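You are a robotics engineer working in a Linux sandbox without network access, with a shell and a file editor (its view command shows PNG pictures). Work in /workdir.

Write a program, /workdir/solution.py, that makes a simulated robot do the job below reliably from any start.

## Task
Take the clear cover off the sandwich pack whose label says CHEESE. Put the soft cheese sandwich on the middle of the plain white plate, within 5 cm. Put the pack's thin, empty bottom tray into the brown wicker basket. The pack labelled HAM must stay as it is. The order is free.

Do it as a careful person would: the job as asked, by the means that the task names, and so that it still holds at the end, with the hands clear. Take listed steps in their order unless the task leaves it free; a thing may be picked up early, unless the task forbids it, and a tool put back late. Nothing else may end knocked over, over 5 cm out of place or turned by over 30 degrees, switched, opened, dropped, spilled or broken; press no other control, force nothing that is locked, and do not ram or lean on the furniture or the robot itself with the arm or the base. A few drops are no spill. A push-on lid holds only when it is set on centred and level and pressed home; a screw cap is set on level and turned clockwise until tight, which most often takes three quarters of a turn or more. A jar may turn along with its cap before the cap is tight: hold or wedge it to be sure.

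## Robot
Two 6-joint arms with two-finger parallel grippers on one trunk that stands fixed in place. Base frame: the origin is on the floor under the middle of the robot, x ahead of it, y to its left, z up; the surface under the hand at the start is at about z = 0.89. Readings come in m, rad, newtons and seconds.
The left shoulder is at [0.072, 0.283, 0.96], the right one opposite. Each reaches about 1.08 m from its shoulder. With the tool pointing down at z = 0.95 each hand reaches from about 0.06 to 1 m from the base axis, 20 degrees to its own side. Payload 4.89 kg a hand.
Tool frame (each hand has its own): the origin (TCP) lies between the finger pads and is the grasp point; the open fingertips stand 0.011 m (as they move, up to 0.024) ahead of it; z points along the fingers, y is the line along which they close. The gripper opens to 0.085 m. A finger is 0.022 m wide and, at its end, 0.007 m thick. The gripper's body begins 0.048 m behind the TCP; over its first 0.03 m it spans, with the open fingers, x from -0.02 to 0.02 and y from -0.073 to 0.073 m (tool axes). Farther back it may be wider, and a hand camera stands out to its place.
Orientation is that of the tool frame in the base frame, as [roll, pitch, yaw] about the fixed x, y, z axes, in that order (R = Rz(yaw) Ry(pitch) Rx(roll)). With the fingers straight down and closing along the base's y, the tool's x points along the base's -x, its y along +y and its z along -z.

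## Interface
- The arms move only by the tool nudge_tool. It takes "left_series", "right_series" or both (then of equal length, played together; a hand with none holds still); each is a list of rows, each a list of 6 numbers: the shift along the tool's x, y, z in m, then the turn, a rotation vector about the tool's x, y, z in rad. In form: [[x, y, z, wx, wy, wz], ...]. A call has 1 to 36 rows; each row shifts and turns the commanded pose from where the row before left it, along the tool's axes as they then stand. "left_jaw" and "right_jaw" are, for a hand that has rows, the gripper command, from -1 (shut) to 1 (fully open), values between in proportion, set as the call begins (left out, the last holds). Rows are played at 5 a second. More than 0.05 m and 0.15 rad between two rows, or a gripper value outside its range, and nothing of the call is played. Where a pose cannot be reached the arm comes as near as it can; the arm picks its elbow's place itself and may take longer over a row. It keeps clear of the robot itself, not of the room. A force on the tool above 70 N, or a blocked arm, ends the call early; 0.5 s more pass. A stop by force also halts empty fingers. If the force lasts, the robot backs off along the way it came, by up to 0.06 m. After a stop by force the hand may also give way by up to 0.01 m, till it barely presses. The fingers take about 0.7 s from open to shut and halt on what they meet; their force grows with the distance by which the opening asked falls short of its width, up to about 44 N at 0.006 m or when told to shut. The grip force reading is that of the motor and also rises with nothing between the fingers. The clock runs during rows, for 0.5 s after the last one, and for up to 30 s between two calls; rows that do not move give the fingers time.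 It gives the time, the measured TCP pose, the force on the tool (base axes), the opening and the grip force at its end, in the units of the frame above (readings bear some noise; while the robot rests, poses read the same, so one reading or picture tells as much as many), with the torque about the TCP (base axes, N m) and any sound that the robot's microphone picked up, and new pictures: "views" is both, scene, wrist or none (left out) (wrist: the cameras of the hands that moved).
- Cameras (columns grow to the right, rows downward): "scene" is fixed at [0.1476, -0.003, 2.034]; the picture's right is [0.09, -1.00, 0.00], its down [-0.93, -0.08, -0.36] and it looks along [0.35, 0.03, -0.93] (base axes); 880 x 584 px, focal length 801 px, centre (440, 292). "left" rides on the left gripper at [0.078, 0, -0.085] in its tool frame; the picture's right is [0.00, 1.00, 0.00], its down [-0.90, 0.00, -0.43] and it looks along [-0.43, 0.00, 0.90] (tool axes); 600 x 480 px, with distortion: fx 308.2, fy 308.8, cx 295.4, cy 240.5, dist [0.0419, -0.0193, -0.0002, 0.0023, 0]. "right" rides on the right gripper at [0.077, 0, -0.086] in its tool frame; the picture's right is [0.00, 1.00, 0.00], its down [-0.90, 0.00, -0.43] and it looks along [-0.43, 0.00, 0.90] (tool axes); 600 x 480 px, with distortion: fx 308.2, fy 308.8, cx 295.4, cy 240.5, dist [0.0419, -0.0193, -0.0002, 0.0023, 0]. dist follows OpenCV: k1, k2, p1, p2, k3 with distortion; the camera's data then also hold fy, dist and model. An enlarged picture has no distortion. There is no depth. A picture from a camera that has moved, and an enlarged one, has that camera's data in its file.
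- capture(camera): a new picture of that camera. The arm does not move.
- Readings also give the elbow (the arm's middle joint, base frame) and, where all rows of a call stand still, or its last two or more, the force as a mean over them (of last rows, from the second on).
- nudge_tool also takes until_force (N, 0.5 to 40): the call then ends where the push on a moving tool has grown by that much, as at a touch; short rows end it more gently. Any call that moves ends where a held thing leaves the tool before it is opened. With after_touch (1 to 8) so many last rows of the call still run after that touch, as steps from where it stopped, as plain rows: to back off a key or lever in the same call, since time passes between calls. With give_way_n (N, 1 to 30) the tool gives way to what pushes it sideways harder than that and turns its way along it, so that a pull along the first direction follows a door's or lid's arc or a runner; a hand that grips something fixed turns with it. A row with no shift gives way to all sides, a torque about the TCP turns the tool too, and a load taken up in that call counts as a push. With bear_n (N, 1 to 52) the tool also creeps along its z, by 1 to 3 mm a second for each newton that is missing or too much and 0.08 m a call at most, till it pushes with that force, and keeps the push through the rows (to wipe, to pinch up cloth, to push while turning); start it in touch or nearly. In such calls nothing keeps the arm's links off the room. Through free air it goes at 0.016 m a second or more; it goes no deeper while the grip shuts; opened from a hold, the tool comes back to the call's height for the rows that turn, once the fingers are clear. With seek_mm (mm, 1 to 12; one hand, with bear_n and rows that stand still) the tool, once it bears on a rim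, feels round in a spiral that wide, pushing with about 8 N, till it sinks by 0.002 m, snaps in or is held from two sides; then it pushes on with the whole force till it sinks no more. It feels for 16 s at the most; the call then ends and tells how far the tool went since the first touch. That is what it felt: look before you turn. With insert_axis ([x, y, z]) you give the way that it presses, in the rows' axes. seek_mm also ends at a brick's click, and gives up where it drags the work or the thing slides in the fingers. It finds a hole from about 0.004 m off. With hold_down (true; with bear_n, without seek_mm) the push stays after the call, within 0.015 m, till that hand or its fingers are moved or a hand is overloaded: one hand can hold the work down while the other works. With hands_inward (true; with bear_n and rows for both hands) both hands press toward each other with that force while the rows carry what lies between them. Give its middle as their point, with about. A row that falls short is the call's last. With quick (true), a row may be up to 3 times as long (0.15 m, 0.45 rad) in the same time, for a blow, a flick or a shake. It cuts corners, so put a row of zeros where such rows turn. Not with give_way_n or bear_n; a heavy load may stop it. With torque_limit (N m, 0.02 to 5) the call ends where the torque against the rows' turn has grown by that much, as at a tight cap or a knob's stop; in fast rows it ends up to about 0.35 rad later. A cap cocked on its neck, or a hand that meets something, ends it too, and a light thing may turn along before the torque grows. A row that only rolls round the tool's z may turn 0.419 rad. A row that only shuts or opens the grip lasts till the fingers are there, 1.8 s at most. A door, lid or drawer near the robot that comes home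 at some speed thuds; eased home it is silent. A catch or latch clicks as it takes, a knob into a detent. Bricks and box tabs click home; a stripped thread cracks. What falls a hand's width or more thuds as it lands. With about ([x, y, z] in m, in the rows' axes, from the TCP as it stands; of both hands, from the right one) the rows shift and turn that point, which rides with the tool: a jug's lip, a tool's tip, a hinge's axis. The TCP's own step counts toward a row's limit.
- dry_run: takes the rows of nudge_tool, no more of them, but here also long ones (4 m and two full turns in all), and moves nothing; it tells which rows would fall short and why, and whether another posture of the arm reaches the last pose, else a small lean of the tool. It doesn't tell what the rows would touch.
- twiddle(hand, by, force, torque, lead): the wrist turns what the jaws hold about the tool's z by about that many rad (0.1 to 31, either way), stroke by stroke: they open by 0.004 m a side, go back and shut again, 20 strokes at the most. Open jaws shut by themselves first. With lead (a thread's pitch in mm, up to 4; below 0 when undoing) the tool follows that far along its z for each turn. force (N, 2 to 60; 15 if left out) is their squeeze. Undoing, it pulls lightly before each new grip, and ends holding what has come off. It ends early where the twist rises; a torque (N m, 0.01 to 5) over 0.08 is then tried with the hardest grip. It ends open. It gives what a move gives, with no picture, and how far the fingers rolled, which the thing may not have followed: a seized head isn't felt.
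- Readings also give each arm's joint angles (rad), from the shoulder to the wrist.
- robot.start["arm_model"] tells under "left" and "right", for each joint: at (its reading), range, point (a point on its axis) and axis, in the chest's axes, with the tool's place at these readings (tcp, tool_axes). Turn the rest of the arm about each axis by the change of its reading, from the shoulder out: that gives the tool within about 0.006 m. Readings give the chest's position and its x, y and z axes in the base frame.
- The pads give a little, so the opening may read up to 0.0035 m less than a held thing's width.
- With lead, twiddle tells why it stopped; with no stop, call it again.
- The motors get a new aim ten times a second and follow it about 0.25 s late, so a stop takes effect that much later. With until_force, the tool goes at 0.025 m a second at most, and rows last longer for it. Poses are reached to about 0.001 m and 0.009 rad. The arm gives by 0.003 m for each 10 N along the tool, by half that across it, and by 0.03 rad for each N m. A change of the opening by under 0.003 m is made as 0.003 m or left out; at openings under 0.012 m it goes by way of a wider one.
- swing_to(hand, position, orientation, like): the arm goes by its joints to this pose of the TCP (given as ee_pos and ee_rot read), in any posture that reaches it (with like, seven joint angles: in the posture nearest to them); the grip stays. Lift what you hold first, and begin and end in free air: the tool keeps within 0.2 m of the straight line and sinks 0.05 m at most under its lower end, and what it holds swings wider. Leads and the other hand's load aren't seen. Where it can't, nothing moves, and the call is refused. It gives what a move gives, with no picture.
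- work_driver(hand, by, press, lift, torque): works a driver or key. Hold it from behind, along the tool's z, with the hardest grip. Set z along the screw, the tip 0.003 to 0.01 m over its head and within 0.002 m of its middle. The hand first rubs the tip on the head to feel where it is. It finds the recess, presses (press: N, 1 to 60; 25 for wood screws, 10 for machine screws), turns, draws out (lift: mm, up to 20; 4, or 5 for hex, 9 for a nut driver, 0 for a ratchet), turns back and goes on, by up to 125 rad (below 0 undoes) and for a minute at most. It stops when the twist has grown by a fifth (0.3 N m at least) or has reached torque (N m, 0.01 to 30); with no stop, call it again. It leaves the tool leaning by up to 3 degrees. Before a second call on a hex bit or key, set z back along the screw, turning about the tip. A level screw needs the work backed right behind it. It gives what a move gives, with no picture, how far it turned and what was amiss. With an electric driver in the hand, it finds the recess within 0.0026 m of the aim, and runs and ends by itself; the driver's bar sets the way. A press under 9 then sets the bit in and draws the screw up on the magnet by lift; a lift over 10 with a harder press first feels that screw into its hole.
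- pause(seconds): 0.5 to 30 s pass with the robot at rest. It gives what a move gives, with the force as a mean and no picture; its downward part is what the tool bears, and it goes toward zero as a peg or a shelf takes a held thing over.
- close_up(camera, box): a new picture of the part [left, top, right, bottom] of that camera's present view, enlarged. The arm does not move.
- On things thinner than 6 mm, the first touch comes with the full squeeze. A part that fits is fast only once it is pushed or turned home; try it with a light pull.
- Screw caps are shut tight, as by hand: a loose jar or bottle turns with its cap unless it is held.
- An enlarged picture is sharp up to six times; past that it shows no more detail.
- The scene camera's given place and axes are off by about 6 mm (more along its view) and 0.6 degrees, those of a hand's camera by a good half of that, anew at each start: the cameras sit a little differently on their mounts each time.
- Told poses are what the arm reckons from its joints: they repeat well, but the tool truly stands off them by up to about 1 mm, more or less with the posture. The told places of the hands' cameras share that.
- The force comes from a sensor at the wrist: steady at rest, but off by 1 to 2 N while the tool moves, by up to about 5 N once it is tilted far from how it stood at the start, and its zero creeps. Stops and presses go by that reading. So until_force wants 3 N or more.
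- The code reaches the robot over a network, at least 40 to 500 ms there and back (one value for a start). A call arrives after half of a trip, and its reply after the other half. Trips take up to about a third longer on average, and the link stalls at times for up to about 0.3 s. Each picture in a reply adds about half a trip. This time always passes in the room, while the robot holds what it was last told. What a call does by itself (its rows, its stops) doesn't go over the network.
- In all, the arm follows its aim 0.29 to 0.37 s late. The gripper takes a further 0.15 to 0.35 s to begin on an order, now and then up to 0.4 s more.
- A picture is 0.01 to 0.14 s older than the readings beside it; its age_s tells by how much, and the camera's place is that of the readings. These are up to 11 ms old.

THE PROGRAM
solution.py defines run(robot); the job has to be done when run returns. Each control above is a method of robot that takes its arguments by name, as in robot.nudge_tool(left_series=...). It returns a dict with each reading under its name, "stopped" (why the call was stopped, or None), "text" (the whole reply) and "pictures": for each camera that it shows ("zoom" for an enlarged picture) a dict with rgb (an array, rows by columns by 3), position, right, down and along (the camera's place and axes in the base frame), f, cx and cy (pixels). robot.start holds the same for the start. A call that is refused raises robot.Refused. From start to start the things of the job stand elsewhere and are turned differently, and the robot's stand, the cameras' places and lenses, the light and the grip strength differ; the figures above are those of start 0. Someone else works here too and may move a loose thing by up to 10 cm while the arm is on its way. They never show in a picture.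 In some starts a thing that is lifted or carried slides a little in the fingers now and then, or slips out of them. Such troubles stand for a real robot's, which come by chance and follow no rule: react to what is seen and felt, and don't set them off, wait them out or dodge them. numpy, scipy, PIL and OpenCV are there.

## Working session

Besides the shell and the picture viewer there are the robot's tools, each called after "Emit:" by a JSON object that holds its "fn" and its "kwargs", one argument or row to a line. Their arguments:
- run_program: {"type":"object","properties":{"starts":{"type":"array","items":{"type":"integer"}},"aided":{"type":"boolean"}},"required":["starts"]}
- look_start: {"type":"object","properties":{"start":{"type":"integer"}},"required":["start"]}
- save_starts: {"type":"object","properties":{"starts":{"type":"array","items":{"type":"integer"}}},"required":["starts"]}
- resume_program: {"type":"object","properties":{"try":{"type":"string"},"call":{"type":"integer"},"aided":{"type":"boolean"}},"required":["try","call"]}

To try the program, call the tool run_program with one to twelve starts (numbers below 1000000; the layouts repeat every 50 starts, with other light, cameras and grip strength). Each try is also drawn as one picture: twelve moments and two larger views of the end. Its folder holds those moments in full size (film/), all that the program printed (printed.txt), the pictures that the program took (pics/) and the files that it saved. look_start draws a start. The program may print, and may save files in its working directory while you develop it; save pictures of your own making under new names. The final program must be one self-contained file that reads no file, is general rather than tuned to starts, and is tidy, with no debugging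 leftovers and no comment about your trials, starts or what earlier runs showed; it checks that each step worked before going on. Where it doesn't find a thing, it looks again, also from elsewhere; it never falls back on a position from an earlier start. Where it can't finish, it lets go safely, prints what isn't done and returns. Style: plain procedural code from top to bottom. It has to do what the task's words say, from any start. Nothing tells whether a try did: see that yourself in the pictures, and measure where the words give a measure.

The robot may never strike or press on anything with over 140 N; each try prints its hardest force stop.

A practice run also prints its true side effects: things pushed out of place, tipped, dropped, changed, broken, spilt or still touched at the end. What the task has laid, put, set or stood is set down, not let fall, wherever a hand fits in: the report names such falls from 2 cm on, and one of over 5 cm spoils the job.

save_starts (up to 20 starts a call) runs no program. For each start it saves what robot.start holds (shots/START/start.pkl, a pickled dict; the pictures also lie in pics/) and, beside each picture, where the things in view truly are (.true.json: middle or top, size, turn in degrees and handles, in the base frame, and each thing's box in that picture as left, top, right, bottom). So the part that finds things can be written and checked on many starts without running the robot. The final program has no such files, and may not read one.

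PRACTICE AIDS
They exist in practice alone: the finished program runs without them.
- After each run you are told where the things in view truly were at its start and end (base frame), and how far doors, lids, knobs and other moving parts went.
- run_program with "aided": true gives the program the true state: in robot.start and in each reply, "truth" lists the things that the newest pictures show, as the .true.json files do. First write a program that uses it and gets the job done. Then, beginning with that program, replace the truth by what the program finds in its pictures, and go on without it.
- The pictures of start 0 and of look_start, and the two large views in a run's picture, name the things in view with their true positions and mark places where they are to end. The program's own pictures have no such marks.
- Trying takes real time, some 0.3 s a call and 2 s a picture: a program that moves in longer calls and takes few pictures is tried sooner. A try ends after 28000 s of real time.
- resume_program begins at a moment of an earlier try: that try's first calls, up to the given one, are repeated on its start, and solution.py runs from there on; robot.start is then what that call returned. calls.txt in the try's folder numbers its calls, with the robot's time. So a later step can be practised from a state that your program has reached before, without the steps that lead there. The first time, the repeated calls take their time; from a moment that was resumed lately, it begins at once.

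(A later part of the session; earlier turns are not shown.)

Emit:
{"fn": "run_program", "kwargs": {
  "starts": [3,4,5,7,8,9,10,11,12,13,18,20],
  "aided": true
}}

```text
start 3: the program ran to its end; ended at 266 s after 104 calls; force stops 1, the hardest at 77 N; side effects: water tipped; water was pushed out of place; picture: runs/030_start3/film.png
truly, at the start (base frame, m): sandwich pack middle [0.62, -0.05, 0.894], turned -90.0 degrees; cheese sandwich middle [0.619, -0.051, 0.915]; side plate middle [0.601, 0.15, 0.9], turned -100.0 degrees; wicker basket middle [0.617, -0.365, 0.939], turned 55.0 degrees; sandwich pack cover middle [0.616, -0.05, 0.939], turned -90.0 degrees
truly, at the end (base frame, m): sandwich pack middle [0.432, -0.119, 0.894], turned -75.0 degrees; cheese sandwich middle [0.43, -0.119, 0.915]; side plate middle [0.601, 0.15, 0.9], turned -100.0 degrees; wicker basket middle [0.617, -0.365, 0.939], turned 55.0 degrees; sandwich pack cover middle [0.623, -0.052, 0.93], turned -90.0 degrees; sandwich pack cover middle [0.756, 0.535, 0.939], turned -96.0 degrees; fork middle [0.577, -0.691, 0.907], turned -37.0 degrees
truly, parts that move: microwave door turns from 0 (shut) to 98 (open) degrees: 0 at the start, 0 to 0 on the way, 0 at the end; top drawer slides from 0 (shut) to 380 (open) mm: 0 at the start, 0 to 0 on the way, 0 at the end; spray bottle trigger turns from 0 (shut) to 20 (open) degrees: -0 at the start, -0 to -0 on the way, -0 at the end
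The sandwich is nowhere to be seen.
Not done: put the sandwich on the plate; put the tray into the basket.

start 4: the program ran to its end; ended at 223 s after 99 calls; force stops 0; side effects: none; picture: runs/030_start4/film.png
truly, at the start (base frame, m): sandwich pack middle [0.67, -0.05, 0.894], turned -90.0 degrees; cheese sandwich middle [0.669, -0.051, 0.915]; side plate middle [0.56, 0.4, 0.9], turned -121.0 degrees; wicker basket middle [0.781, -0.329, 0.939], turned 168.0 degrees; sandwich pack cover middle [0.666, -0.05, 0.939], turned -90.0 degrees
truly, at the end (base frame, m): sandwich pack middle [0.482, -0.12, 0.894], turned -76.0 degrees; cheese sandwich middle [0.481, -0.12, 0.915]; side plate middle [0.56, 0.4, 0.9], turned -121.0 degrees; wicker basket middle [0.781, -0.329, 0.939], turned 168.0 degrees
truly, parts that move: microwave door turns from 0 (shut) to 98 (open) degrees: 0 at the start, 0 to 0 on the way, 0 at the end; toaster browning dial turns from 0 (shut) to 250 (open) degrees: 100 at the start, 100 to 100 on the way, 100 at the end; top drawer slides from 0 (shut) to 380 (open) mm: 0 at the start, 0 to 0 on the way, 0 at the end
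The sandwich is nowhere to be seen.
Not done: put the sandwich on the plate; put the tray into the basket.

start 5: the program ran to its end; ended at 207 s after 82 calls; force stops 0; side effects: none; picture: runs/030_start5/film.png
truly, at the start (base frame, m): sandwich pack middle [0.67, -0.1, 0.894], turned -90.0 degrees; cheese sandwich middle [0.669, -0.1, 0.915]; side plate middle [0.694, 0.113, 0.9], turned -29.0 degrees; wicker basket middle [0.687, -0.413, 0.939], turned -159.0 degrees; sandwich pack cover middle [0.666, -0.1, 0.939], turned -90.0 degrees
truly, at the end (base frame, m): sandwich pack middle [0.686, -0.411, 0.9], turned -68.0 degrees; cheese sandwich middle [0.697, 0.113, 0.918]; side plate middle [0.694, 0.113, 0.9], turned -29.0 degrees; wicker basket middle [0.687, -0.413, 0.939], turned -159.0 degrees; sandwich pack cover middle [0.673, -0.105, 0.93], turned -89.0 degrees
truly, parts that move: microwave door turns from 0 (shut) to 98 (open) degrees: 0 at the start, 0 to 0 on the way, 0 at the end
The job is done.

start 7: the program ran to its end; ended at 233 s after 105 calls; force stops 0; side effects: water was pushed out of place; picture: runs/030_start7/film.png
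truly, at the start (base frame, m): sandwich pack middle [0.57, -0.1, 0.894], turned -90.0 degrees; cheese sandwich middle [0.569, -0.1, 0.915]; side plate middle [0.65, 0.072, 0.9], turned 83.0 degrees; wicker basket middle [0.66, -0.319, 0.939], turned 48.0 degrees; sandwich pack cover middle [0.566, -0.1, 0.939], turned -90.0 degrees; sandwich pack cover middle [0.706, 0.485, 0.939], turned -96.0 degrees
truly, at the end (base frame, m): sandwich pack middle [0.383, -0.12, 0.894], turned -75.0 degrees; cheese sandwich middle [0.382, -0.12, 0.915]; side plate middle [0.65, 0.072, 0.9], turned 83.0 degrees; wicker basket middle [0.66, -0.319, 0.939], turned 48.0 degrees; sandwich pack cover middle [0.585, -0.099, 0.93], turned -90.0 degrees; sandwich pack cover middle [0.706, 0.485, 0.939], turned -96.0 degrees; ham sandwich middle [0.71, 0.485, 0.916]; sandwich pack middle [0.71, 0.485, 0.894], turned -96.0 degrees; mug middle [0.67, 0.615, 0.937], turned -140.0 degrees
truly, parts that move: toaster browning dial turns from 0 (shut) to 250 (open) degrees: 100 at the start, 100 to 100 on the way, 100 at the end; toaster lever slides from 0 (shut) to 76 (open) mm: -0 at the start, -0 to -0 on the way, -0 at the end; top drawer slides from 0 (shut) to 380 (open) mm: 0 at the start, 0 to 0 on the way, 0 at the end; toaster cancel button slides from 0 (shut) to 2 (open) mm: -0 at the start, -0 to -0 on the way, -0 at the end
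The sandwich is nowhere to be seen.
Not done: put the sandwich on the plate; put the tray into the basket.

start 8: the program ran to its end; ended at 164 s after 67 calls; force stops 0; side effects: none; picture: runs/030_start8/film.png
truly, at the start (base frame, m): sandwich pack middle [0.62, -0.15, 0.894], turned -90.0 degrees; cheese sandwich middle [0.619, -0.151, 0.915]; side plate middle [0.578, 0.04, 0.9], turned 36.0 degrees; wicker basket middle [0.794, -0.47, 0.939], turned -23.0 degrees; sandwich pack cover middle [0.616, -0.15, 0.939], turned -90.0 degrees
truly, at the end (base frame, m): sandwich pack middle [0.432, -0.129, 0.894], turned -75.0 degrees; cheese sandwich middle [0.428, -0.129, 0.915]; side plate middle [0.578, 0.04, 0.9], turned 36.0 degrees; wicker basket middle [0.794, -0.47, 0.939], turned -23.0 degrees; sandwich pack cover middle [0.428, -0.13, 0.939], turned -75.0 degrees; sandwich pack cover middle [0.756, 0.435, 0.939], turned -96.0 degrees; ham sandwich middle [0.76, 0.435, 0.916]; sandwich pack middle [0.76, 0.435, 0.894], turned -96.0 degrees; mug middle [0.72, 0.565, 0.937], turned -140.0 degrees
truly, parts that move: microwave door turns from 0 (shut) to 98 (open) degrees: 0 at the start, 0 to 0 on the way, 0 at the end
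The robot refused a call: it found no way there; nothing moved
Not done: take the cover off the CHEESE pack; put the sandwich on the plate; put the tray into the basket.

start 9: the program ran to its end; ended at 207 s after 83 calls; force stops 0; side effects: none; picture: runs/030_start9/film.png
truly, at the start (base frame, m): sandwich pack middle [0.62, -0.15, 0.894], turned -90.0 degrees; cheese sandwich middle [0.619, -0.151, 0.915]; side plate middle [0.723, 0.174, 0.9], turned 169.0 degrees; wicker basket middle [0.799, -0.409, 0.939], turned 56.0 degrees; sandwich pack cover middle [0.616, -0.15, 0.939], turned -90.0 degrees
truly, at the end (base frame, m): sandwich pack middle [0.799, -0.407, 0.9], turned -34.0 degrees; cheese sandwich middle [0.725, 0.174, 0.918]; side plate middle [0.723, 0.174, 0.9], turned 169.0 degrees; wicker basket middle [0.799, -0.409, 0.939], turned 56.0 degrees; sandwich pack cover middle [0.629, -0.148, 0.93], turned -90.0 degrees; sandwich pack cover middle [0.756, 0.435, 0.939], turned -96.0 degrees; ham sandwich middle [0.76, 0.435, 0.916]; sandwich pack middle [0.76, 0.435, 0.894], turned -96.0 degrees; mug middle [0.72, 0.565, 0.937], turned -140.0 degrees
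truly, parts that move: microwave door turns from 0 (shut) to 98 (open) degrees: 0 at the start, 0 to 0 on the way, 0 at the end; top drawer slides from 0 (shut) to 380 (open) mm: 0 at the start, 0 to 0 on the way, 0 at the end
The job is done.

start 10: the program ran to its end; ended at 212 s after 93 calls; force stops 0; side effects: none; picture: runs/030_start10/film.png
truly, at the start (base frame, m): sandwich pack middle [0.62, -0.15, 0.894], turned -90.0 degrees; cheese sandwich middle [0.619, -0.15, 0.915]; side plate middle [0.72, 0.157, 0.9], turned -68.0 degrees; wicker basket middle [0.737, -0.435, 0.939], turned 65.0 degrees; sandwich pack cover middle [0.616, -0.15, 0.939], turned -90.0 degrees
truly, at the end (base frame, m): sandwich pack middle [0.737, -0.434, 0.9], turned -25.0 degrees; cheese sandwich middle [0.723, 0.158, 0.918]; side plate middle [0.72, 0.157, 0.9], turned -68.0 degrees; wicker basket middle [0.737, -0.435, 0.939], turned 65.0 degrees; sandwich pack cover middle [0.625, -0.152, 0.93], turned -90.0 degrees; sandwich pack cover middle [0.756, 0.435, 0.939], turned -96.0 degrees; ham sandwich middle [0.76, 0.435, 0.916]; sandwich pack middle [0.76, 0.435, 0.894], turned -96.0 degrees; mug middle [0.72, 0.565, 0.937], turned -140.0 degrees
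truly, parts that move: microwave door turns from 0 (shut) to 98 (open) degrees: 0 at the start, 0 to 0 on the way, 0 at the end
The job is done.

start 11: the program ran to its end; ended at 191 s after 79 calls; force stops 0; side effects: none; picture: runs/030_start11/film.png
truly, at the start (base frame, m): sandwich pack middle [0.62, -0.05, 0.894], turned -90.0 degrees; cheese sandwich middle [0.619, -0.051, 0.915]; side plate middle [0.678, 0.267, 0.9], turned 170.0 degrees; wicker basket middle [0.827, -0.32, 0.939], turned 76.0 degrees; sandwich pack cover middle [0.616, -0.05, 0.939], turned -90.0 degrees
truly, at the end (base frame, m): sandwich pack middle [0.827, -0.319, 0.9], turned -14.0 degrees; cheese sandwich middle [0.682, 0.267, 0.918]; side plate middle [0.678, 0.267, 0.9], turned 170.0 degrees; wicker basket middle [0.827, -0.32, 0.939], turned 76.0 degrees; sandwich pack cover middle [0.618, -0.05, 0.93], turned -90.0 degrees; sandwich pack cover middle [0.756, 0.535, 0.939], turned -96.0 degrees; fork middle [0.577, -0.691, 0.907], turned -37.0 degrees
truly, parts that move: microwave door turns from 0 (shut) to 98 (open) degrees: 0 at the start, 0 to 0 on the way, 0 at the end; top drawer slides from 0 (shut) to 380 (open) mm: 0 at the start, 0 to 0 on the way, 0 at the end
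The job is done.

start 12: the program ran to its end; ended at 202 s after 88 calls; force stops 0; side effects: none; picture: runs/030_start12/film.png
truly, at the start (base frame, m): sandwich pack middle [0.57, -0.15, 0.894], turned -90.0 degrees; cheese sandwich middle [0.569, -0.15, 0.915]; side plate middle [0.486, 0.082, 0.9], turned -166.0 degrees; wicker basket middle [0.659, -0.364, 0.939], turned 118.0 degrees; sandwich pack cover middle [0.566, -0.15, 0.939], turned -90.0 degrees
truly, at the end (base frame, m): sandwich pack middle [0.659, -0.364, 0.9], turned -151.0 degrees; cheese sandwich middle [0.486, 0.081, 0.918]; side plate middle [0.486, 0.082, 0.9], turned -166.0 degrees; wicker basket middle [0.659, -0.364, 0.939], turned 118.0 degrees; sandwich pack cover middle [0.582, -0.14, 0.93], turned -90.0 degrees; sandwich pack cover middle [0.706, 0.435, 0.939], turned -96.0 degrees; ham sandwich middle [0.71, 0.435, 0.916]; sandwich pack middle [0.71, 0.435, 0.894], turned -96.0 degrees; mug middle [0.67, 0.565, 0.937], turned -140.0 degrees
The job is done.

start 13: the program ran to its end; ended at 240 s after 88 calls; force stops 0; side effects: none; picture: runs/030_start13/film.png
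truly, at the start (base frame, m): sandwich pack middle [0.62, -0.15, 0.894], turned -90.0 degrees; cheese sandwich middle [0.619, -0.151, 0.915]; side plate middle [0.813, 0.1, 0.9], turned -11.0 degrees; wicker basket middle [0.852, -0.431, 0.939], turned 97.0 degrees; sandwich pack cover middle [0.616, -0.15, 0.939], turned -90.0 degrees
truly, at the end (base frame, m): sandwich pack middle [0.851, -0.434, 0.9], turned -173.0 degrees; cheese sandwich middle [0.816, 0.1, 0.918]; side plate middle [0.813, 0.1, 0.9], turned -11.0 degrees; wicker basket middle [0.852, -0.431, 0.939], turned 97.0 degrees; sandwich pack cover middle [0.632, -0.15, 0.93], turned -91.0 degrees; sandwich pack cover middle [0.756, 0.435, 0.939], turned -96.0 degrees; ham sandwich middle [0.76, 0.435, 0.916]; sandwich pack middle [0.76, 0.435, 0.894], turned -96.0 degrees; mug middle [0.72, 0.565, 0.937], turned -140.0 degrees
truly, parts that move: microwave door turns from 0 (shut) to 98 (open) degrees: 0 at the start, 0 to 0 on the way, 0 at the end
The job is done.

start 18: the program ran to its end; ended at 231 s after 89 calls; force stops 0; side effects: none; picture: runs/030_start18/film.png
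truly, at the start (base frame, m): sandwich pack middle [0.67, -0.1, 0.894], turned -90.0 degrees; cheese sandwich middle [0.669, -0.1, 0.915]; side plate middle [0.737, 0.156, 0.9], turned 153.0 degrees; wicker basket middle [0.943, -0.362, 0.939], turned 125.0 degrees
truly, at the end (base frame, m): sandwich pack middle [0.944, -0.363, 0.9], turned -145.0 degrees; cheese sandwich middle [0.74, 0.156, 0.918]; side plate middle [0.737, 0.156, 0.9], turned 153.0 degrees; wicker basket middle [0.943, -0.362, 0.939], turned 125.0 degrees; sandwich pack cover middle [0.677, -0.103, 0.93], turned -90.0 degrees
The job is done.

start 20: the program ran to its end; ended at 205 s after 76 calls; force stops 0; side effects: none; picture: runs/030_start20/film.png
truly, at the start (base frame, m): sandwich pack middle [0.57, -0.15, 0.894], turned -90.0 degrees; cheese sandwich middle [0.569, -0.151, 0.915]; side plate middle [0.743, 0.15, 0.9], turned 104.0 degrees; wicker basket middle [0.637, -0.483, 0.939], turned -86.0 degrees; sandwich pack cover middle [0.566, -0.15, 0.939], turned -90.0 degrees
truly, at the end (base frame, m): sandwich pack middle [0.639, -0.457, 0.9], turned -169.0 degrees; cheese sandwich middle [0.747, 0.15, 0.918]; side plate middle [0.743, 0.15, 0.9], turned 104.0 degrees; wicker basket middle [0.637, -0.483, 0.939], turned -86.0 degrees; sandwich pack cover middle [0.575, -0.149, 0.93], turned -90.0 degrees; sandwich pack cover middle [0.706, 0.435, 0.939], turned -96.0 degrees; ham sandwich middle [0.71, 0.435, 0.916]; sandwich pack middle [0.71, 0.435, 0.894], turned -96.0 degrees; mug middle [0.67, 0.565, 0.937], turned -140.0 degrees
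truly, parts that move: microwave door turns from 0 (shut) to 98 (open) degrees: 0 at the start, 0 to 0 on the way, 0 at the end
The job is done.
```

```bash
cd /workdir; for s in 3 4 5 7 8 9 10 11 12 13 18 20; do echo == $s; grep '!' runs/030_start$s/log.txt | grep -v 'heard: pop' | cut -c1-250; done; grep -h fit_sandwich runs/030_start{3,4,7}/log.txt | cut -c1-120 | head -60
```

```text
== 3
 50  127.7 ! close_in sandwich None 
 55  140.3 ! close_in sandwich None 
 60  149.9 ! close_in sandwich None 
 62  153.2 ! close_in sandwich None 
 64  161.1 ! close_in sandwich None 
 66  165.5 ! move<travel<view_from<close_in L [0.9879, 0.6299, 1.1009] 0.0848 0.0 R [0.4198, -0.3498, 1.1503] 0.0851 0.1  heard: thud
 66  165.5 ! close_in sandwich None 
 71  178.8 ! close_in sandwich None 
 73  186.4 ! close_in sandwich None 
 75  190.9 ! close_in sandwich None 
 80  204.8 ! close_in sandwich None 
 82  208.4 ! close_in sandwich None 
 84  210.6 ! move<travel<view_from<close_in L [0.4963, -0.2932, 1.0541] 0.0848 0.2 R [0.4092, -0.3341, 1.1464] 0.0851 0.1 stopped in row 4 (right hand): the force on the tool passed its limit at 77 N (the reading
 86  214.9 ! close_in sandwich None 
 88  222.4 ! close_in sandwich None 
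 90  226.8 ! close_in sandwich None 
 93  236.2 ! close_in sandwich None 
 98  248.1 ! close_in sandwich None 
100  255.6 ! close_in sandwich None 
102  260.1 ! close_in sandwich None 
== 4
 53  117.5 ! close_in sandwich None 
 58  129.2 ! close_in sandwich None 
 60  133.7 ! close_in sandwich None 
 65  141.9 ! close_in sandwich None 
 67  148.7 ! close_in sandwich None 
 73  161.1 ! close_in sandwich None 
 75  167.9 ! close_in sandwich None 
 80  179.7 ! close_in sandwich None 
 82  184.3 ! close_in sandwich None 
 87  192.7 ! close_in sandwich None 
 89  199.8 ! close_in sandwich None 
 95  211.8 ! close_in sandwich None 
 97  218.6 ! close_in sandwich None 
== 5
 14   35.9 ! close_in plate None 
== 7
 51  113.6 ! close_in sandwich None 
 56  124.5 ! close_in sandwich None 
 58  128.2 ! close_in sandwich None 
 60  134.1 ! close_in sandwich None 
 65  144.0 ! close_in sandwich None 
 67  150.5 ! close_in sandwich None 
 69  154.3 ! close_in sandwich None 
 75  166.8 ! close_in sandwich None 
 77  173.3 ! close_in sandwich None 
 82  184.5 ! close_in sandwich None 
 84  188.0 ! close_in sandwich None 
 86  191.5 ! close_in sandwich None 
 91  199.8 ! close_in sandwich None 
 93  206.2 ! close_in sandwich None 
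 96  213.1 ! close_in sandwich None 
101  223.2 ! close_in sandwich None 
103  229.7 ! close_in sandwich None 
== 8
 38   92.1 ! reach_for_tray_end  False 
 46  113.7 ! reach_for_tray_end  False 
 54  135.4 ! reach_for_tray_end  False 
 62  156.8 ! reach_for_tray_end  False 
== 9
 52  129.7 ! grasp sandwich False 
== 10
 71  164.5 ! move<carry<put_tray_in_basket L [0.4199, 0.3496, 1.1495] 0.085 0.0 R [0.5437, -0.1025, 1.0462] 0.064 0.0 stopped in row 13 (right hand): the held thing left the tool; the commanded pose is now th heard: thud
 71  164.5 ! carry  False 
 78  177.8 ! grasp tray False 
 87  202.5 ! move<lower<lower_tray_into_basket<put_tray_in_basket L [0.4199, 0.3497, 1.1495] 0.085 0.0 R [0.7367, -0.4348, 0.9712] 0.064 0.1 stopped in row 10 (right hand): the held thing left the tool; the commanded pose is now th
 87  202.5 ! lower  False 
== 11
== 12
 51  121.3 ! close_in sandwich None 
 56  133.6 ! close_in sandwich None 
== 13
 70  192.8 ! move<carry<put_tray_in_basket L [0.4192, 0.3501, 1.148] 0.0851 0.0 R [0.5828, -0.116, 1.0467] 0.0636 0.0 stopped in row 14 (right hand): the held thing left the tool; the commanded pose is now th heard: thud
 70  192.8 ! carry  False 
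== 18
== 20
 70  193.1 ! move<carry<put_tray_in_basket L [0.4197, 0.3489, 1.1491] 0.0847 0.1 R [0.6363, -0.486, 1.0699] 0.0636 0.0 stopped in row 25 (right hand): the held thing left the tool; the commanded pose is now th heard: thud
 70  193.1 ! carry  False 
 48  123.4 - fit_sandwich sandwich [ 0.577  -0.309  53.2351  0.009 ] 0.98 err 146.5 -190.3 38.5
 49  125.9 - fit_sandwich sandwich [ 0.5202 -0.3486 73.1029  0.009 ] 0.39 err 89.7 -229.8 58.4
 50  127.7 - fit_sandwich sandwich [ 0.577  -0.309  53.2351  0.009 ] 0.0 err 146.5 -190.3 38.5
 52  134.1 - fit_sandwich sandwich [ 0.4313 -0.1189 13.8601  0.    ] 0.95 err 0.8 -0.1 -0.8
 53  135.8 - fit_sandwich sandwich [ 0.5845 -0.314  53.7394  0.    ] 0.98 err 154.0 -195.2 39.0
 54  138.6 - fit_sandwich sandwich [ 0.5845 -0.314  53.7394  0.    ] 0.0 err 154.0 -195.2 39.0
 55  140.3 - fit_sandwich sandwich [ 0.5845 -0.314  53.7394  0.    ] 0.0 err 154.0 -195.2 39.0
 57  143.7 - fit_sandwich sandwich [ 0.4307 -0.1183 13.2952  0.    ] 0.94 err 0.2 0.4 -1.4
 58  145.5 - fit_sandwich sandwich [ 0.5819 -0.3191 54.6389  0.    ] 0.98 err 151.4 -200.3 39.9
 59  148.2 - fit_sandwich sandwich [ 0.5819 -0.3191 54.6389  0.    ] 0.0 err 151.4 -200.3 39.9
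 60  149.9 - fit_sandwich sandwich [ 0.5819 -0.3191 54.6389  0.    ] 0.0 err 151.4 -200.3 39.9
 61  151.9 - fit_sandwich sandwich [ 0.4947 -0.4364  0.      0.    ] 0.0 err 64.2 -317.7 -14.7
 62  153.2 - fit_sandwich sandwich [ 0.4947 -0.4364 -0.      0.    ] 0.0 err 64.2 -317.7 -14.7
 63  159.3 - fit_sandwich sandwich [ 0.7681  0.5341 -0.      0.    ] 0.0 err 337.6 652.9 -14.7
 64  161.1 - fit_sandwich sandwich [ 0.7681  0.5341 -0.      0.    ] 0.0 err 337.6 652.9 -14.7
 65  163.8 - fit_sandwich sandwich [0.9875 0.6299 0.     0.    ] 0.0 err 557.0 748.6 -14.7
 66  165.5 - fit_sandwich sandwich [0.9875 0.6299 0.     0.    ] 0.0 err 557.0 748.6 -14.7
 69  174.3 - fit_sandwich sandwich [ 0.5653 -0.3419 50.506   0.    ] 0.96 err 134.8 -223.2 35.8
 70  177.0 - fit_sandwich sandwich [ 0.5747 -0.4109 18.9838  0.    ] 0.46 err 144.2 -292.2 4.3
 71  178.8 - fit_sandwich sandwich [ 0.5757 -0.4143 39.8201  0.    ] 0.35 err 145.2 -295.6 25.1
 72  184.7 - fit_sandwich sandwich [0.7684 0.5349 0.     0.    ] 0.0 err 337.9 653.6 -14.7
 73  186.4 - fit_sandwich sandwich [0.7684 0.5349 0.     0.    ] 0.0 err 337.9 653.6 -14.7
 74  189.2 - fit_sandwich sandwich [ 0.9875  0.6299 -0.      0.    ] 0.0 err 557.0 748.6 -14.7
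 75  190.9 - fit_sandwich sandwich [ 0.9875  0.6299 -0.      0.    ] 0.0 err 557.0 748.6 -14.7
 77  198.6 - fit_sandwich sandwich [ 0.431  -0.1178 13.7598  0.    ] 0.94 err 0.5 0.9 -0.9
 78  200.3 - fit_sandwich sandwich [ 0.5856 -0.3144 51.9837  0.    ] 0.98 err 155.1 -195.7 37.3
 79  203.1 - fit_sandwich sandwich [ 0.5856 -0.3144 51.9837  0.    ] 0.0 err 155.1 -195.7 37.3
 80  204.8 - fit_sandwich sandwich [ 0.5856 -0.3144 51.9837  0.    ] 0.0 err 155.1 -195.7 37.3
 81  207.1 - fit_sandwich sandwich [ 0.5171 -0.3583 -0.      0.    ] 0.0 err 86.6 -239.5 -14.7
 82  208.4 - fit_sandwich sandwich [ 0.5171 -0.3583 -0.      0.    ] 0.0 err 86.6 -239.5 -14.7
 84  210.6 - fit_sandwich sandwich [ 0.5906 -0.3122 53.9938  0.    ] 0.88 err 160.1 -193.5 39.3
 85  213.2 - fit_sandwich sandwich [ 0.5906 -0.3122 53.9938  0.    ] 0.0 err 160.1 -193.5 39.3
 86  214.9 - fit_sandwich sandwich [ 0.5906 -0.3122 53.9938  0.    ] 0.0 err 160.1 -193.5 39.3
 87  220.7 - fit_sandwich sandwich [ 0.7681  0.5341 -0.      0.    ] 0.0 err 337.6 652.9 -14.7
 88  222.4 - fit_sandwich sandwich [ 0.7681  0.5341 -0.      0.    ] 0.0 err 337.6 652.9 -14.7
 89  225.1 - fit_sandwich sandwich [ 0.9875  0.6299 -0.      0.    ] 0.0 err 557.0 748.6 -14.7
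 90  226.8 - fit_sandwich sandwich [ 0.9875  0.6299 -0.      0.    ] 0.0 err 557.0 748.6 -14.7
 92  234.5 - fit_sandwich sandwich [0.7614 0.5364 0.     0.    ] 0.0 err 330.9 655.2 -14.7
 93  236.2 - fit_sandwich sandwich [0.7614 0.5364 0.     0.    ] 0.0 err 330.9 655.2 -14.7
 95  241.9 - fit_sandwich sandwich [ 0.4299 -0.1178 14.701   0.    ] 0.94 err -0.6 0.9 0.0
 96  243.6 - fit_sandwich sandwich [ 0.5851 -0.3152 51.559   0.    ] 0.98 err 154.6 -196.4 36.9
 97  246.4 - fit_sandwich sandwich [ 0.5851 -0.3152 51.559   0.    ] 0.0 err 154.6 -196.4 36.9
 98  248.1 - fit_sandwich sandwich [ 0.5785 -0.4047 44.2319  0.    ] 0.5 err 148.0 -286.0 29.5
 99  253.8 - fit_sandwich sandwich [0.7661 0.5351 0.     0.    ] 0.0 err 335.6 653.9 -14.7
100  255.6 - fit_sandwich sandwich [0.7661 0.5351 0.     0.    ] 0.0 err 335.6 653.9 -14.7
101  258.3 - fit_sandwich sandwich [0.9875 0.6299 0.     0.    ] 0.0 err 557.0 748.6 -14.7
102  260.1 - fit_sandwich sandwich [0.9875 0.6299 0.     0.    ] 0.0 err 557.0 748.6 -14.7
 51  113.3 - fit_sandwich sandwich [   0.671    -0.3302 -101.9988    0.009 ] 0.99 err 190.0 -210.7 63.7
 52  116.1 - fit_sandwich sandwich [  0.8273  -0.3823 -55.0099   0.009 ] 0.64 err 346.3 -262.8 -69.3
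 53  117.5 - fit_sandwich sandwich [ 0.671  -0.3302 78.0012  0.009 ] 0.0 err 190.0 -210.7 63.7
 55  123.5 - fit_sandwich sandwich [ 0.4797 -0.1211 14.1588  0.    ] 0.95 err -1.3 -1.6 -0.1
 56  124.9 - fit_sandwich sandwich [   0.6831   -0.3236 -101.8381    0.    ] 0.98 err 202.1 -204.1 63.9
 57  127.7 - fit_sandwich sandwich [ 0.6831 -0.3236 78.1619  0.    ] 0.0 err 202.1 -204.1 63.9
 58  129.2 - fit_sandwich sandwich [ 0.6831 -0.3236 78.1619  0.    ] 0.0 err 202.1 -204.1 63.9
 59  132.3 - fit_sandwich sandwich [ 0.6856 -0.2018  0.      0.    ] 0.0 err 204.6 -82.3 -14.3
 60  133.7 - fit_sandwich sandwich [ 0.6856 -0.2018 -0.      0.    ] 0.0 err 204.6 -82.3 -14.3
 62  136.3 - fit_sandwich sandwich [ 0.4808 -0.1201 14.6199  0.    ] 0.95 err -0.2 -0.6 0.4
 63  137.7 - fit_sandwich sandwich [ 0.6812 -0.3307 79.6558  0.    ] 0.97 err 200.2 -211.2 65.4
 64  140.5 - fit_sandwich sandwich [ 0.6812 -0.3307 79.6558  0.    ] 0.0 err 200.2 -211.2 65.4
 65  141.9 - fit_sandwich sandwich [ 0.6812 -0.3307 79.6558  0.    ] 0.0 err 200.2 -211.2 65.4
```

```bash
cd /workdir; cut -c1-250 runs/030_start8/log.txt | sed -n '/^ 2[0-9] /,/^ 4[7-9]/p' | grep -v 'fit_outline \(plate\|basket\)'; tail -12 runs/030_start8/log.txt | cut -c1-200; sed -n 28,45p runs/030_start8/calls.txt | cut -c1-400
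```

```text
 20   54.0 . move<lower<grasp<bring_pack_to_edge L [0.4204, 0.3494, 1.1509] 0.0851 0.1 R [0.6186, -0.149, 0.952] 0.0851 0.1 
 20   54.0 - lower  True 
 21   56.3 . set_jaws<grasp<bring_pack_to_edge<take_cover_off L [0.4204, 0.3494, 1.1509] 0.0851 0.1 R [0.6186, -0.149, 0.9521] 0.066 21.1 
 21   56.3 - grasp cover True 
 22   58.9 . move<carry<bring_pack_to_edge<take_cover_off L [0.4203, 0.3494, 1.1509] 0.0851 0.0 R [0.4302, -0.1295, 0.9601] 0.0657 21.3 
 22   58.9 - carry  True 
 23   60.2 . move<lower<bring_pack_to_edge<take_cover_off L [0.4204, 0.3495, 1.1509] 0.0851 0.1 R [0.4303, -0.1297, 0.9601] 0.0657 21.3 stopped in row 3 (right hand): the force on the tool changed by as much as was asked; the 
 23   60.2 - lower  True 
 24   62.0 . set_jaws<release<bring_pack_to_edge<take_cover_off L [0.4204, 0.3494, 1.1509] 0.0851 0.1 R [0.4302, -0.1297, 0.9602] 0.0851 0.0 
 25   63.8 . move<release<bring_pack_to_edge<take_cover_off L [0.4204, 0.3494, 1.1509] 0.0851 0.1 R [0.43, -0.1301, 1.04] 0.0851 0.0 
 26   65.2 . move<travel<view_from<close_in L [0.4205, 0.3494, 1.1509] 0.0851 0.0 R [0.4305, -0.1292, 1.0697] 0.0851 0.1 
 26   65.2 - fit_outline cover [ 0.4466 -0.1246 14.9477  0.0097] 0.95 1.0 err -1.2 0.4 -0.1
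 27   66.8 . move<travel<view_from<close_in L [0.4203, 0.3493, 1.1509] 0.0851 0.1 R [0.447, -0.125, 1.0698] 0.0851 0.1 
 27   66.8 - fit_outline cover [ 0.4463 -0.1247 14.7346  0.0101] 0.96 1.0 err -1.6 0.3 -0.3
 27   66.8 - close_in cover [ 0.4463 -0.1247 14.7346  0.0101] err -1.6 0.3 -0.3
 27   66.8 - via_point cover [ 0.4382 -0.1269 14.8673  0.    ] 
 28   68.8 . move<grasp<bring_pack_to_edge<take_cover_off L [0.4203, 0.3494, 1.1509] 0.0851 0.0 R [0.446, -0.1243, 1.0002] 0.0851 0.1 
 28   68.8 - fit_outline cover [ 0.4469 -0.1247 14.7167  0.0092] 0.78 1.0 err -1.0 0.3 -0.3
 28   68.8 - still_there cover True 
 29   71.9 . move<lower<grasp<bring_pack_to_edge L [0.4204, 0.3494, 1.1509] 0.0851 0.2 R [0.4462, -0.1242, 0.9521] 0.0851 0.0 
 29   71.9 - lower  True 
 30   74.2 . set_jaws<grasp<bring_pack_to_edge<take_cover_off L [0.4204, 0.3494, 1.1509] 0.0851 0.0 R [0.4462, -0.1242, 0.9524] 0.066 20.8 
 30   74.2 - grasp cover True 
 31   76.0 . move<carry<bring_pack_to_edge<take_cover_off L [0.4203, 0.3494, 1.1509] 0.0851 0.1 R [0.4301, -0.1292, 0.96] 0.066 21.6 
 31   76.0 - carry  True 
 32   77.8 . move<lower<bring_pack_to_edge<take_cover_off L [0.4204, 0.3494, 1.1509] 0.0851 0.1 R [0.4302, -0.1292, 0.9526] 0.066 20.6 stopped in row 3 (right hand): the force on the tool changed by as much as was asked; the 
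 32   77.8 - lower  True 
 33   79.5 . set_jaws<release<bring_pack_to_edge<take_cover_off L [0.4204, 0.3494, 1.1509] 0.0851 0.1 R [0.4301, -0.1292, 0.9526] 0.0848 0.1 
 34   81.3 . move<release<bring_pack_to_edge<take_cover_off L [0.4204, 0.3494, 1.1509] 0.0851 0.1 R [0.4294, -0.1293, 1.0399] 0.0848 0.1 
 35   82.7 . move<travel<view_from<close_in L [0.4205, 0.3494, 1.1509] 0.0851 0.1 R [0.4302, -0.1287, 1.0697] 0.0848 0.0 
 35   82.7 - fit_outline cover [ 0.4302 -0.128  15.6244  0.0097] 0.95 1.0 err -1.7 1.0 0.6
 35   82.7 - close_in cover [ 0.4302 -0.128  15.6244  0.0097] err -1.7 1.0 0.6
 35   82.7 - bring_pack_to_edge  [ 0.4302 -0.128  15.6244  0.009 ] 
 36   84.4 . move<reach_for_tray_end<take_cover_off L [0.4204, 0.3494, 1.1509] 0.0851 0.0 R [0.4502, -0.1199, 1.1498] 0.0848 0.0 
 37   89.3 . swing<reach_for_tray_end<take_cover_off L [0.4204, 0.3494, 1.1509] 0.0851 0.0 R [0.4495, -0.1202, 1.1502] 0.0848 0.1 
 38   92.1 . move<reach_for_tray_end<take_cover_off L [0.4204, 0.3496, 1.1509] 0.0851 0.0 R [0.3186, -0.159, 0.977] 0.0848 0.0 
 38   92.1 ! reach_for_tray_end  False 
 39   93.2 . move<travel<rest<take_cover_off L [0.4204, 0.3497, 1.15] 0.0851 0.0 R [0.3185, -0.1591, 0.9771] 0.0848 0.1 
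 40   94.4 . move<withdraw_from_tray_end<take_cover_off L [0.4204, 0.3497, 1.15] 0.0851 0.1 R [0.3185, -0.1591, 0.9771] 0.0848 0.0 
 41   99.5 . swing<withdraw_from_tray_end<take_cover_off L [0.4205, 0.3497, 1.15] 0.0851 0.1 R [0.4501, -0.1196, 1.1501] 0.0848 0.0 
 42  101.7 . move<travel<rest<withdraw_from_tray_end L [0.4204, 0.3496, 1.15] 0.0851 0.0 R [0.4192, -0.3503, 1.1492] 0.0848 0.1 
 43  104.0 . move<travel<view_from<close_in L [0.4203, 0.3497, 1.15] 0.0851 0.1 R [0.4312, -0.1285, 1.0695] 0.0848 0.1 
 43  104.0 - fit_outline cover [ 0.4295 -0.1279 15.6186  0.0099] 0.94 1.0 err -2.3 1.1 0.6
 43  104.0 - close_in cover [ 0.4295 -0.1279 15.6186  0.0099] err -2.3 1.1 0.6
 43  104.0 - bring_pack_to_edge  [ 0.4295 -0.1279 15.6186  0.009 ] 
 44  105.9 . move<reach_for_tray_end<take_cover_off L [0.4206, 0.3498, 1.1499] 0.0851 0.0 R [0.4505, -0.1198, 1.1498] 0.0848 0.2 
 45  110.8 . swing<reach_for_tray_end<take_cover_off L [0.4204, 0.3496, 1.15] 0.0851 0.1 R [0.4501, -0.1199, 1.1502] 0.0848 0.1 
 46  113.7 . move<reach_for_tray_end<take_cover_off L [0.4204, 0.3497, 1.15] 0.0851 0.0 R [0.3171, -0.1584, 0.9642] 0.0848 0.1 
 46  113.7 ! reach_for_tray_end  False 
 47  114.9 . move<travel<rest<take_cover_off L [0.4199, 0.3505, 1.15] 0.0851 0.0 R [0.3171, -0.1584, 0.9641] 0.0848 0.0 
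 59  147.3 - fit_outline plate [ 0.5731  0.0394 -0.      0.0036] 0.98 0.48 err -4.9 -0.6 0.0
 59  147.3 - fit_outline basket [  0.7939  -0.47   -23.6698   0.0009] 0.0 0.0 err -0.1 -0.0 -0.7
 59  147.3 - fit_outline basket [  0.6889  -0.374  -24.       0.0009] 0.0 0.0 err -105.1 96.0 -1.0
 59  147.3 - bring_pack_to_edge  [ 0.43   -0.1282 15.5213  0.009 ] 
 60  149.2 . move<reach_for_tray_end<take_cover_off L [0.4204, 0.35, 1.1497] 0.0851 0.0 R [0.4504, -0.1197, 1.1495] 0.0848 0.0 
 61  154.1 . swing<reach_for_tray_end<take_cover_off L [0.4204, 0.3499, 1.1497] 0.0851 0.0 R [0.45, -0.1201, 1.1499] 0.0848 0.0 
 62  156.8 . move<reach_for_tray_end<take_cover_off L [0.4204, 0.35, 1.1497] 0.0851 0.1 R [0.3186, -0.1588, 0.9835] 0.0848 0.1 
 62  156.8 ! reach_for_tray_end  False 
 63  157.9 . move<travel<rest<take_cover_off L [0.4199, 0.3496, 1.1498] 0.0851 0.2 R [0.3185, -0.1589, 0.9833] 0.0848 0.0 
 64  159.1 . move<withdraw_from_tray_end<take_cover_off L [0.4199, 0.3496, 1.1498] 0.0851 0.0 R [0.3185, -0.1589, 0.9833] 0.0848 0.0 
 66  160.5 . move<travel<rest<clear_hands L [0.4199, 0.3496, 1.1497] 0.0851 0.1 R [0.3186, -0.1589, 0.9833] 0.0848 0.1 
 67  163.9 . move<travel<rest<clear_hands L [0.4199, 0.3496, 1.1498] 0.0851 0.0 R [0.3181, -0.1591, 1.0324] 0.0848 0.0 
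28 68.8 s nudge_tool
29 71.9 s nudge_tool
30 74.2 s nudge_tool
31 76.0 s nudge_tool
32 77.8 s nudge_tool
33 79.5 s nudge_tool
34 81.3 s nudge_tool
35 82.7 s nudge_tool
36 84.4 s nudge_tool
37 89.3 s swing_to
38 92.1 s nudge_tool
39 93.2 s nudge_tool
40 94.4 s nudge_tool
41 99.5 s swing_to
42 101.7 s nudge_tool
43 104.0 s nudge_tool
44 105.9 s nudge_tool
45 110.8 s swing_to
```

```bash
cd /workdir; echo 9; cut -c1-200 runs/030_start9/log.txt | grep -E '^ (49|5[0-4]) '; echo 10;  cut -c1-200 runs/030_start10/log.txt | grep -E '^ (7[0-9]|8[0-2]) '| grep -v 'fit_outline \(plate\|basket\)'; echo 5;  cut -c1-200 runs/030_start5/log.txt | grep -E '^ (1[1-9]) '; echo 12;  cut -c1-200 runs/030_start12/log.txt | grep -E '^ (49|5[0-9]) '
```

```text
9
 49  121.6 . move<travel<view_from<close_in L [0.7233, 0.175, 1.0904] 0.0852 0.0 R [0.4192, -0.3501, 1.1501] 0.0852 0.1 
 49  121.6 - fit_outline plate [0.7237 0.1738 0.     0.0002] 0.99 1.0 err 0.7 -0.2 0.0
 49  121.6 - close_in plate [0.7237 0.1738 0.     0.0002] err 0.7 -0.2 0.0
 50  125.0 . move<travel<view_from<close_in L [0.4303, -0.1203, 1.0508] 0.0852 0.1 R [0.4191, -0.35, 1.15] 0.0852 0.0 
 50  125.0 - fit_sandwich sandwich [ 0.4288 -0.1189 18.0233  0.009 ] 0.94 err -1.7 0.1 2.5
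 50  125.0 - close_in sandwich [ 0.4288 -0.1189 18.0233  0.009 ] err -1.7 0.1 2.5
 50  125.0 - via_point sandwich [ 0.5562  0.0275 18.0233  0.    ] 
 51  126.9 . move<grasp<put_sandwich_on_plate L [0.4292, -0.1189, 0.9737] 0.0852 0.0 R [0.4192, -0.35, 1.1501] 0.0852 0.0 
 51  126.9 - fit_sandwich sandwich [ 0.4285 -0.1193 17.0755  0.009 ] 0.94 err -2.0 -0.3 1.5
 51  126.9 - still_there sandwich True 
 52  129.7 . move<lower<grasp<put_sandwich_on_plate L [0.4294, -0.119, 0.9344] 0.0852 0.1 R [0.4192, -0.35, 1.1501] 0.0852 0.1 
 52  129.7 - lower  True 
 52  129.7 - fit_sandwich sandwich [ 0.4295 -0.1204 11.8724  0.009 ] 0.92 err -1.0 -1.4 -3.7
 52  129.7 - still_there sandwich False 
 52  129.7 ! grasp sandwich False 
 53  133.7 . move<travel<view_from<close_in L [0.7218, 0.1751, 1.0895] 0.0852 0.1 R [0.4193, -0.35, 1.15] 0.0852 0.0 
 53  133.7 - fit_outline plate [ 0.7236  0.1736  0.     -0.0002] 0.99 1.0 err 0.6 -0.4 0.0
 53  133.7 - close_in plate [ 0.7236  0.1736  0.     -0.0002] err 0.6 -0.4 0.0
 54  137.1 . move<travel<view_from<close_in L [0.4295, -0.1198, 1.049] 0.0852 0.0 R [0.4192, -0.35, 1.15] 0.0852 0.1 
 54  137.1 - fit_sandwich sandwich [ 0.4284 -0.1194 16.7341  0.009 ] 0.95 err -2.1 -0.4 1.2
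 54  137.1 - close_in sandwich [ 0.4284 -0.1194 16.7341  0.009 ] err -2.1 -0.4 1.2
 54  137.1 - via_point sandwich [ 0.556   0.0271 16.7341  0.    ] 
10
 70  161.2 . set_jaws<grasp<put_tray_in_basket L [0.4198, 0.3497, 1.1495] 0.085 0.1 R [0.4316, -0.121, 0.9085] 0.0698 21.0 
 70  161.2 - grasp tray True 
 71  164.5 ! move<carry<put_tray_in_basket L [0.4199, 0.3496, 1.1495] 0.085 0.0 R [0.5437, -0.1025, 1.0462] 0.064 0.0 stopped in row 13 (right hand): the held thing left the tool; the commanded pose i
 71  164.5 ! carry  False 
 72  165.9 . set_jaws<release<put_tray_in_basket L [0.4198, 0.3497, 1.1495] 0.085 0.2 R [0.5438, -0.1027, 1.0462] 0.08 0.0 
 73  166.9 . move<release<put_tray_in_basket L [0.4198, 0.3497, 1.1495] 0.085 0.1 R [0.5438, -0.1026, 1.0462] 0.08 0.1 
 74  168.1 . set_jaws<release<put_tray_in_basket L [0.4198, 0.3497, 1.1495] 0.085 0.2 R [0.5438, -0.1026, 1.0461] 0.0846 0.2 
 75  171.2 . move<travel<view_from<close_in L [0.4198, 0.3497, 1.1495] 0.085 0.0 R [0.7227, -0.4667, 1.15] 0.0846 0.1 
 75  171.2 - close_in basket [ 0.7364 -0.4354 65.1811  0.0009] err -0.6 -0.4 0.2
 75  171.2 - shows_tray_inside  False 
 76  174.5 . move<travel<view_from<close_in L [0.4198, 0.3497, 1.1495] 0.085 0.1 R [0.5437, -0.1022, 1.0491] 0.0846 0.0 
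 76  174.5 - fit_outline tray [ 0.5258 -0.0809 19.0992  0.0008] 0.94 1.0 err -0.2 -1.9 0.1
 76  174.5 - has_flange  False 
 77  175.8 . move<travel<view_from<close_in L [0.4199, 0.3497, 1.1495] 0.085 0.0 R [0.5258, -0.0816, 1.0503] 0.0846 0.1 
 77  175.8 - fit_outline tray [ 0.5261 -0.0806 19.1267  0.    ] 0.99 1.0 err 0.1 -1.6 0.1
 77  175.8 - has_flange  False 
 77  175.8 - close_in tray [ 0.5261 -0.0806 19.1267  0.    ] err 0.1 -1.6 0.1
 77  175.8 - rising_spot  [ 0.4761 -0.0606 19.1267  0.    ] 
 78  177.8 . move<grasp<put_tray_in_basket L [0.4198, 0.3497, 1.1495] 0.085 0.0 R [0.5258, -0.0806, 0.9477] 0.0846 0.1 
 78  177.8 - fit_outline tray [ 0.527  -0.0804 19.1826 -0.0011] 0.05 1.0 err -19.0 -51.4 0.2
 78  177.8 - still_there tray False 
 78  177.8 ! grasp tray False 
 79  181.8 . move<travel<view_from<close_in L [0.4199, 0.3497, 1.1495] 0.085 0.0 R [0.7214, -0.4668, 1.1506] 0.0846 0.1 
 79  181.8 - close_in basket [ 0.7364 -0.4353 65.3539  0.0006] err -0.6 -0.3 0.4
 79  181.8 - shows_tray_inside  False 
 80  185.3 . move<travel<view_from<close_in L [0.4198, 0.3497, 1.1495] 0.085 0.0 R [0.5232, -0.0812, 1.0505] 0.0846 0.1 
 80  185.3 - fit_outline tray [ 0.552  -0.0168 19.1047  0.001 ] 0.98 0.95 err 0.0 -2.8 0.1
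 80  185.3 - has_flange  False 
 81  186.8 . move<travel<view_from<close_in L [0.4199, 0.3496, 1.1495] 0.085 0.1 R [0.5523, -0.0171, 1.0502] 0.0846 0.0 
 81  186.8 - fit_outline tray [ 0.5523 -0.016  19.1625  0.    ] 0.94 1.0 err 0.3 -2.0 0.2
 81  186.8 - has_flange  False 
 81  186.8 - close_in tray [ 0.5523 -0.016  19.1625  0.    ] err 0.3 -2.0 0.2
 81  186.8 - rising_spot  [ 0.5523 -0.016  19.1625  0.    ] 
 82  188.8 . move<grasp<put_tray_in_basket L [0.4198, 0.3497, 1.1495] 0.085 0.0 R [0.5527, -0.016, 0.9476] 0.0846 0.0 
 82  188.8 - fit_outline tray [ 0.5525 -0.0157 19.2937 -0.0001] 0.99 1.0 err 0.5 -1.7 0.3
 82  188.8 - still_there tray True 
5
 11   28.2 . move<travel<view_from<close_in L [0.4201, 0.3494, 1.1494] 0.0851 0.0 R [0.6562, -0.4245, 1.15] 0.0851 0.0 
 11   28.2 - fit_outline basket [ 0.6886 -0.4113 21.8149  0.    ] 0.98 0.87 err 1.6 1.7 0.8
 11   28.2 - close_in basket [ 0.6886 -0.4113 21.8149  0.    ] err 1.6 1.7 0.8
 12   30.8 . move<travel<rest<survey L [0.4202, 0.3494, 1.1494] 0.0851 0.1 R [0.4197, -0.3498, 1.1496] 0.0851 0.1 
 12   30.8 - fit_outline plate [0.6945 0.1063 0.     0.0254] 0.81 1.0 err 0.5 -6.7 0.0
 13   34.0 . move<travel<view_from<close_in L [0.6935, 0.1062, 1.0907] 0.0851 0.0 R [0.4196, -0.3496, 1.1496] 0.0851 0.1 
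 13   34.0 - fit_outline plate [0.682  0.1181 0.     0.0243] 0.4 1.0 err -12.0 5.1 0.0
 14   35.9 . move<travel<view_from<close_in L [0.6945, 0.1065, 1.1401] 0.0851 0.1 R [0.4196, -0.3496, 1.1496] 0.0851 0.1 
 14   35.9 - fit_outline plate [0.6779 0.1101 0.     0.0268] 0.46 1.0 err -16.1 -2.9 0.0
 14   35.9 ! close_in plate None 
 14   35.9 - fit_outline plate [0.6884 0.1211 0.     0.01  ] 1.0 0.47 err -5.6 8.1 0.0
 15   37.7 . move<travel<view_from<close_in L [0.6887, 0.1211, 1.0907] 0.0851 0.0 R [0.4197, -0.3496, 1.1496] 0.0851 0.0 
 15   37.7 - fit_outline plate [0.6947 0.1101 0.     0.0006] 0.99 1.0 err 0.7 -2.9 0.0
 16   39.3 . move<travel<view_from<close_in L [0.6949, 0.1099, 1.0897] 0.0851 0.1 R [0.4197, -0.3495, 1.1496] 0.0851 0.1 
 16   39.3 - fit_outline plate [0.6948 0.1105 0.     0.0006] 0.99 1.0 err 0.8 -2.5 0.0
 16   39.3 - close_in plate [ 0.6948  0.1105 -0.      0.0006] err 0.8 -2.5 0.0
 17   42.1 . move<travel<view_from<calibrate L [0.6951, 0.1107, 1.0899] 0.0851 0.0 R [0.4197, -0.3497, 1.1496] 0.0851 0.0 
 17   42.1 - fit_outline plate [0.6928 0.11   0.     0.0006] 0.99 1.0 err -1.2 -3.0 0.0
 18   46.1 . move<travel<view_from<calibrate L [0.6947, 0.1106, 1.0896] 0.0851 0.1 R [0.4197, -0.3497, 1.1496] 0.0851 0.1 
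 18   46.1 - fit_outline plate [0.6963 0.1115 0.     0.0005] 0.99 1.0 err 2.3 -1.5 0.0
 19   49.0 . move<travel<view_from<calibrate L [0.6946, 0.1105, 1.0902] 0.0851 0.0 R [0.4197, -0.3497, 1.1496] 0.0851 0.0 
 19   49.0 - fit_outline plate [0.6947 0.1099 0.     0.0006] 0.99 1.0 err 0.7 -3.1 0.0
 19   49.0 - calibrate plate True [ 2.2865 -1.1258  0.1244]
12
 49  116.7 . move<travel<view_from<close_in L [0.3797, -0.1173, 1.0513] 0.0851 0.1 R [0.4192, -0.3503, 1.1496] 0.0851 0.0 
 49  116.7 - fit_sandwich sandwich [  0.5735  -0.3373 -63.3401   0.009 ] 0.98 err 193.5 -218.8 -78.6
 50  119.8 . move<travel<view_from<close_in L [0.5738, -0.3379, 1.0501] 0.0851 0.1 R [0.4192, -0.3504, 1.1496] 0.0851 0.0 
 50  119.8 - fit_sandwich sandwich [  0.5735  -0.3373 -63.3401   0.009 ] 0.0 err 193.5 -218.8 -78.6
 51  121.3 . move<travel<view_from<close_in L [0.5728, -0.3365, 1.1005] 0.0851 0.0 R [0.4193, -0.3504, 1.1496] 0.0851 0.0 
 51  121.3 - fit_sandwich sandwich [ 0.7973 -0.609  28.9048  0.009 ] 0.32 err 417.3 -490.5 13.6
 51  121.3 ! close_in sandwich None 
 52  125.0 . move<travel<view_from<overviews L [0.4978, 0.1498, 1.1612] 0.0851 0.1 R [0.4193, -0.3502, 1.1496] 0.0851 0.0 
 53  127.5 . move<travel<view_from<close_in L [0.416, -0.085, 1.0492] 0.0851 0.0 R [0.4191, -0.3505, 1.1496] 0.0851 0.0 
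 53  127.5 - fit_sandwich sandwich [ 0.38   -0.1223 14.9346  0.    ] 0.95 err 0.0 -3.8 -0.3
 54  129.0 . move<travel<view_from<close_in L [0.3802, -0.1217, 1.0497] 0.0851 0.1 R [0.4193, -0.3503, 1.1496] 0.0851 0.0 
 54  129.0 - fit_sandwich sandwich [  0.5815  -0.3422 -62.1981   0.    ] 0.99 err 201.5 -223.7 -77.5
 55  132.1 . move<travel<view_from<close_in L [0.5823, -0.3415, 1.0507] 0.0851 0.1 R [0.4192, -0.3504, 1.1496] 0.0851 0.0 
 55  132.1 - fit_sandwich sandwich [  0.5815  -0.3422 -62.1981   0.    ] 0.0 err 201.5 -223.7 -77.5
 56  133.6 . move<travel<view_from<close_in L [0.5813, -0.3429, 1.1] 0.0851 0.1 R [0.4193, -0.3503, 1.1496] 0.0851 0.0 
 56  133.6 - fit_sandwich sandwich [  0.5815  -0.3422 -62.1981   0.    ] 0.0 err 201.5 -223.7 -77.5
 56  133.6 ! close_in sandwich None 
 58  136.7 . move<travel<view_from<close_in L [0.3675, -0.1158, 1.0486] 0.0851 0.2 R [0.4193, -0.3504, 1.1496] 0.0851 0.0 
 58  136.7 - fit_sandwich sandwich [ 0.3802 -0.1208 15.6952  0.    ] 0.94 err 0.2 -2.3 0.4
 59  138.2 . move<travel<view_from<close_in L [0.38, -0.1207, 1.0497] 0.0851 0.0 R [0.4192, -0.3503, 1.1496] 0.0851 0.0 
 59  138.2 - fit_sandwich sandwich [ 0.3796 -0.1197 15.6075  0.    ] 0.95 err -0.4 -1.2 0.4
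 59  138.2 - close_in sandwich [ 0.3796 -0.1197 15.6075  0.    ] err -0.4 -1.2 0.4
 59  138.2 - via_point sandwich [ 0.4325 -0.0196 15.6075  0.    ] 
```

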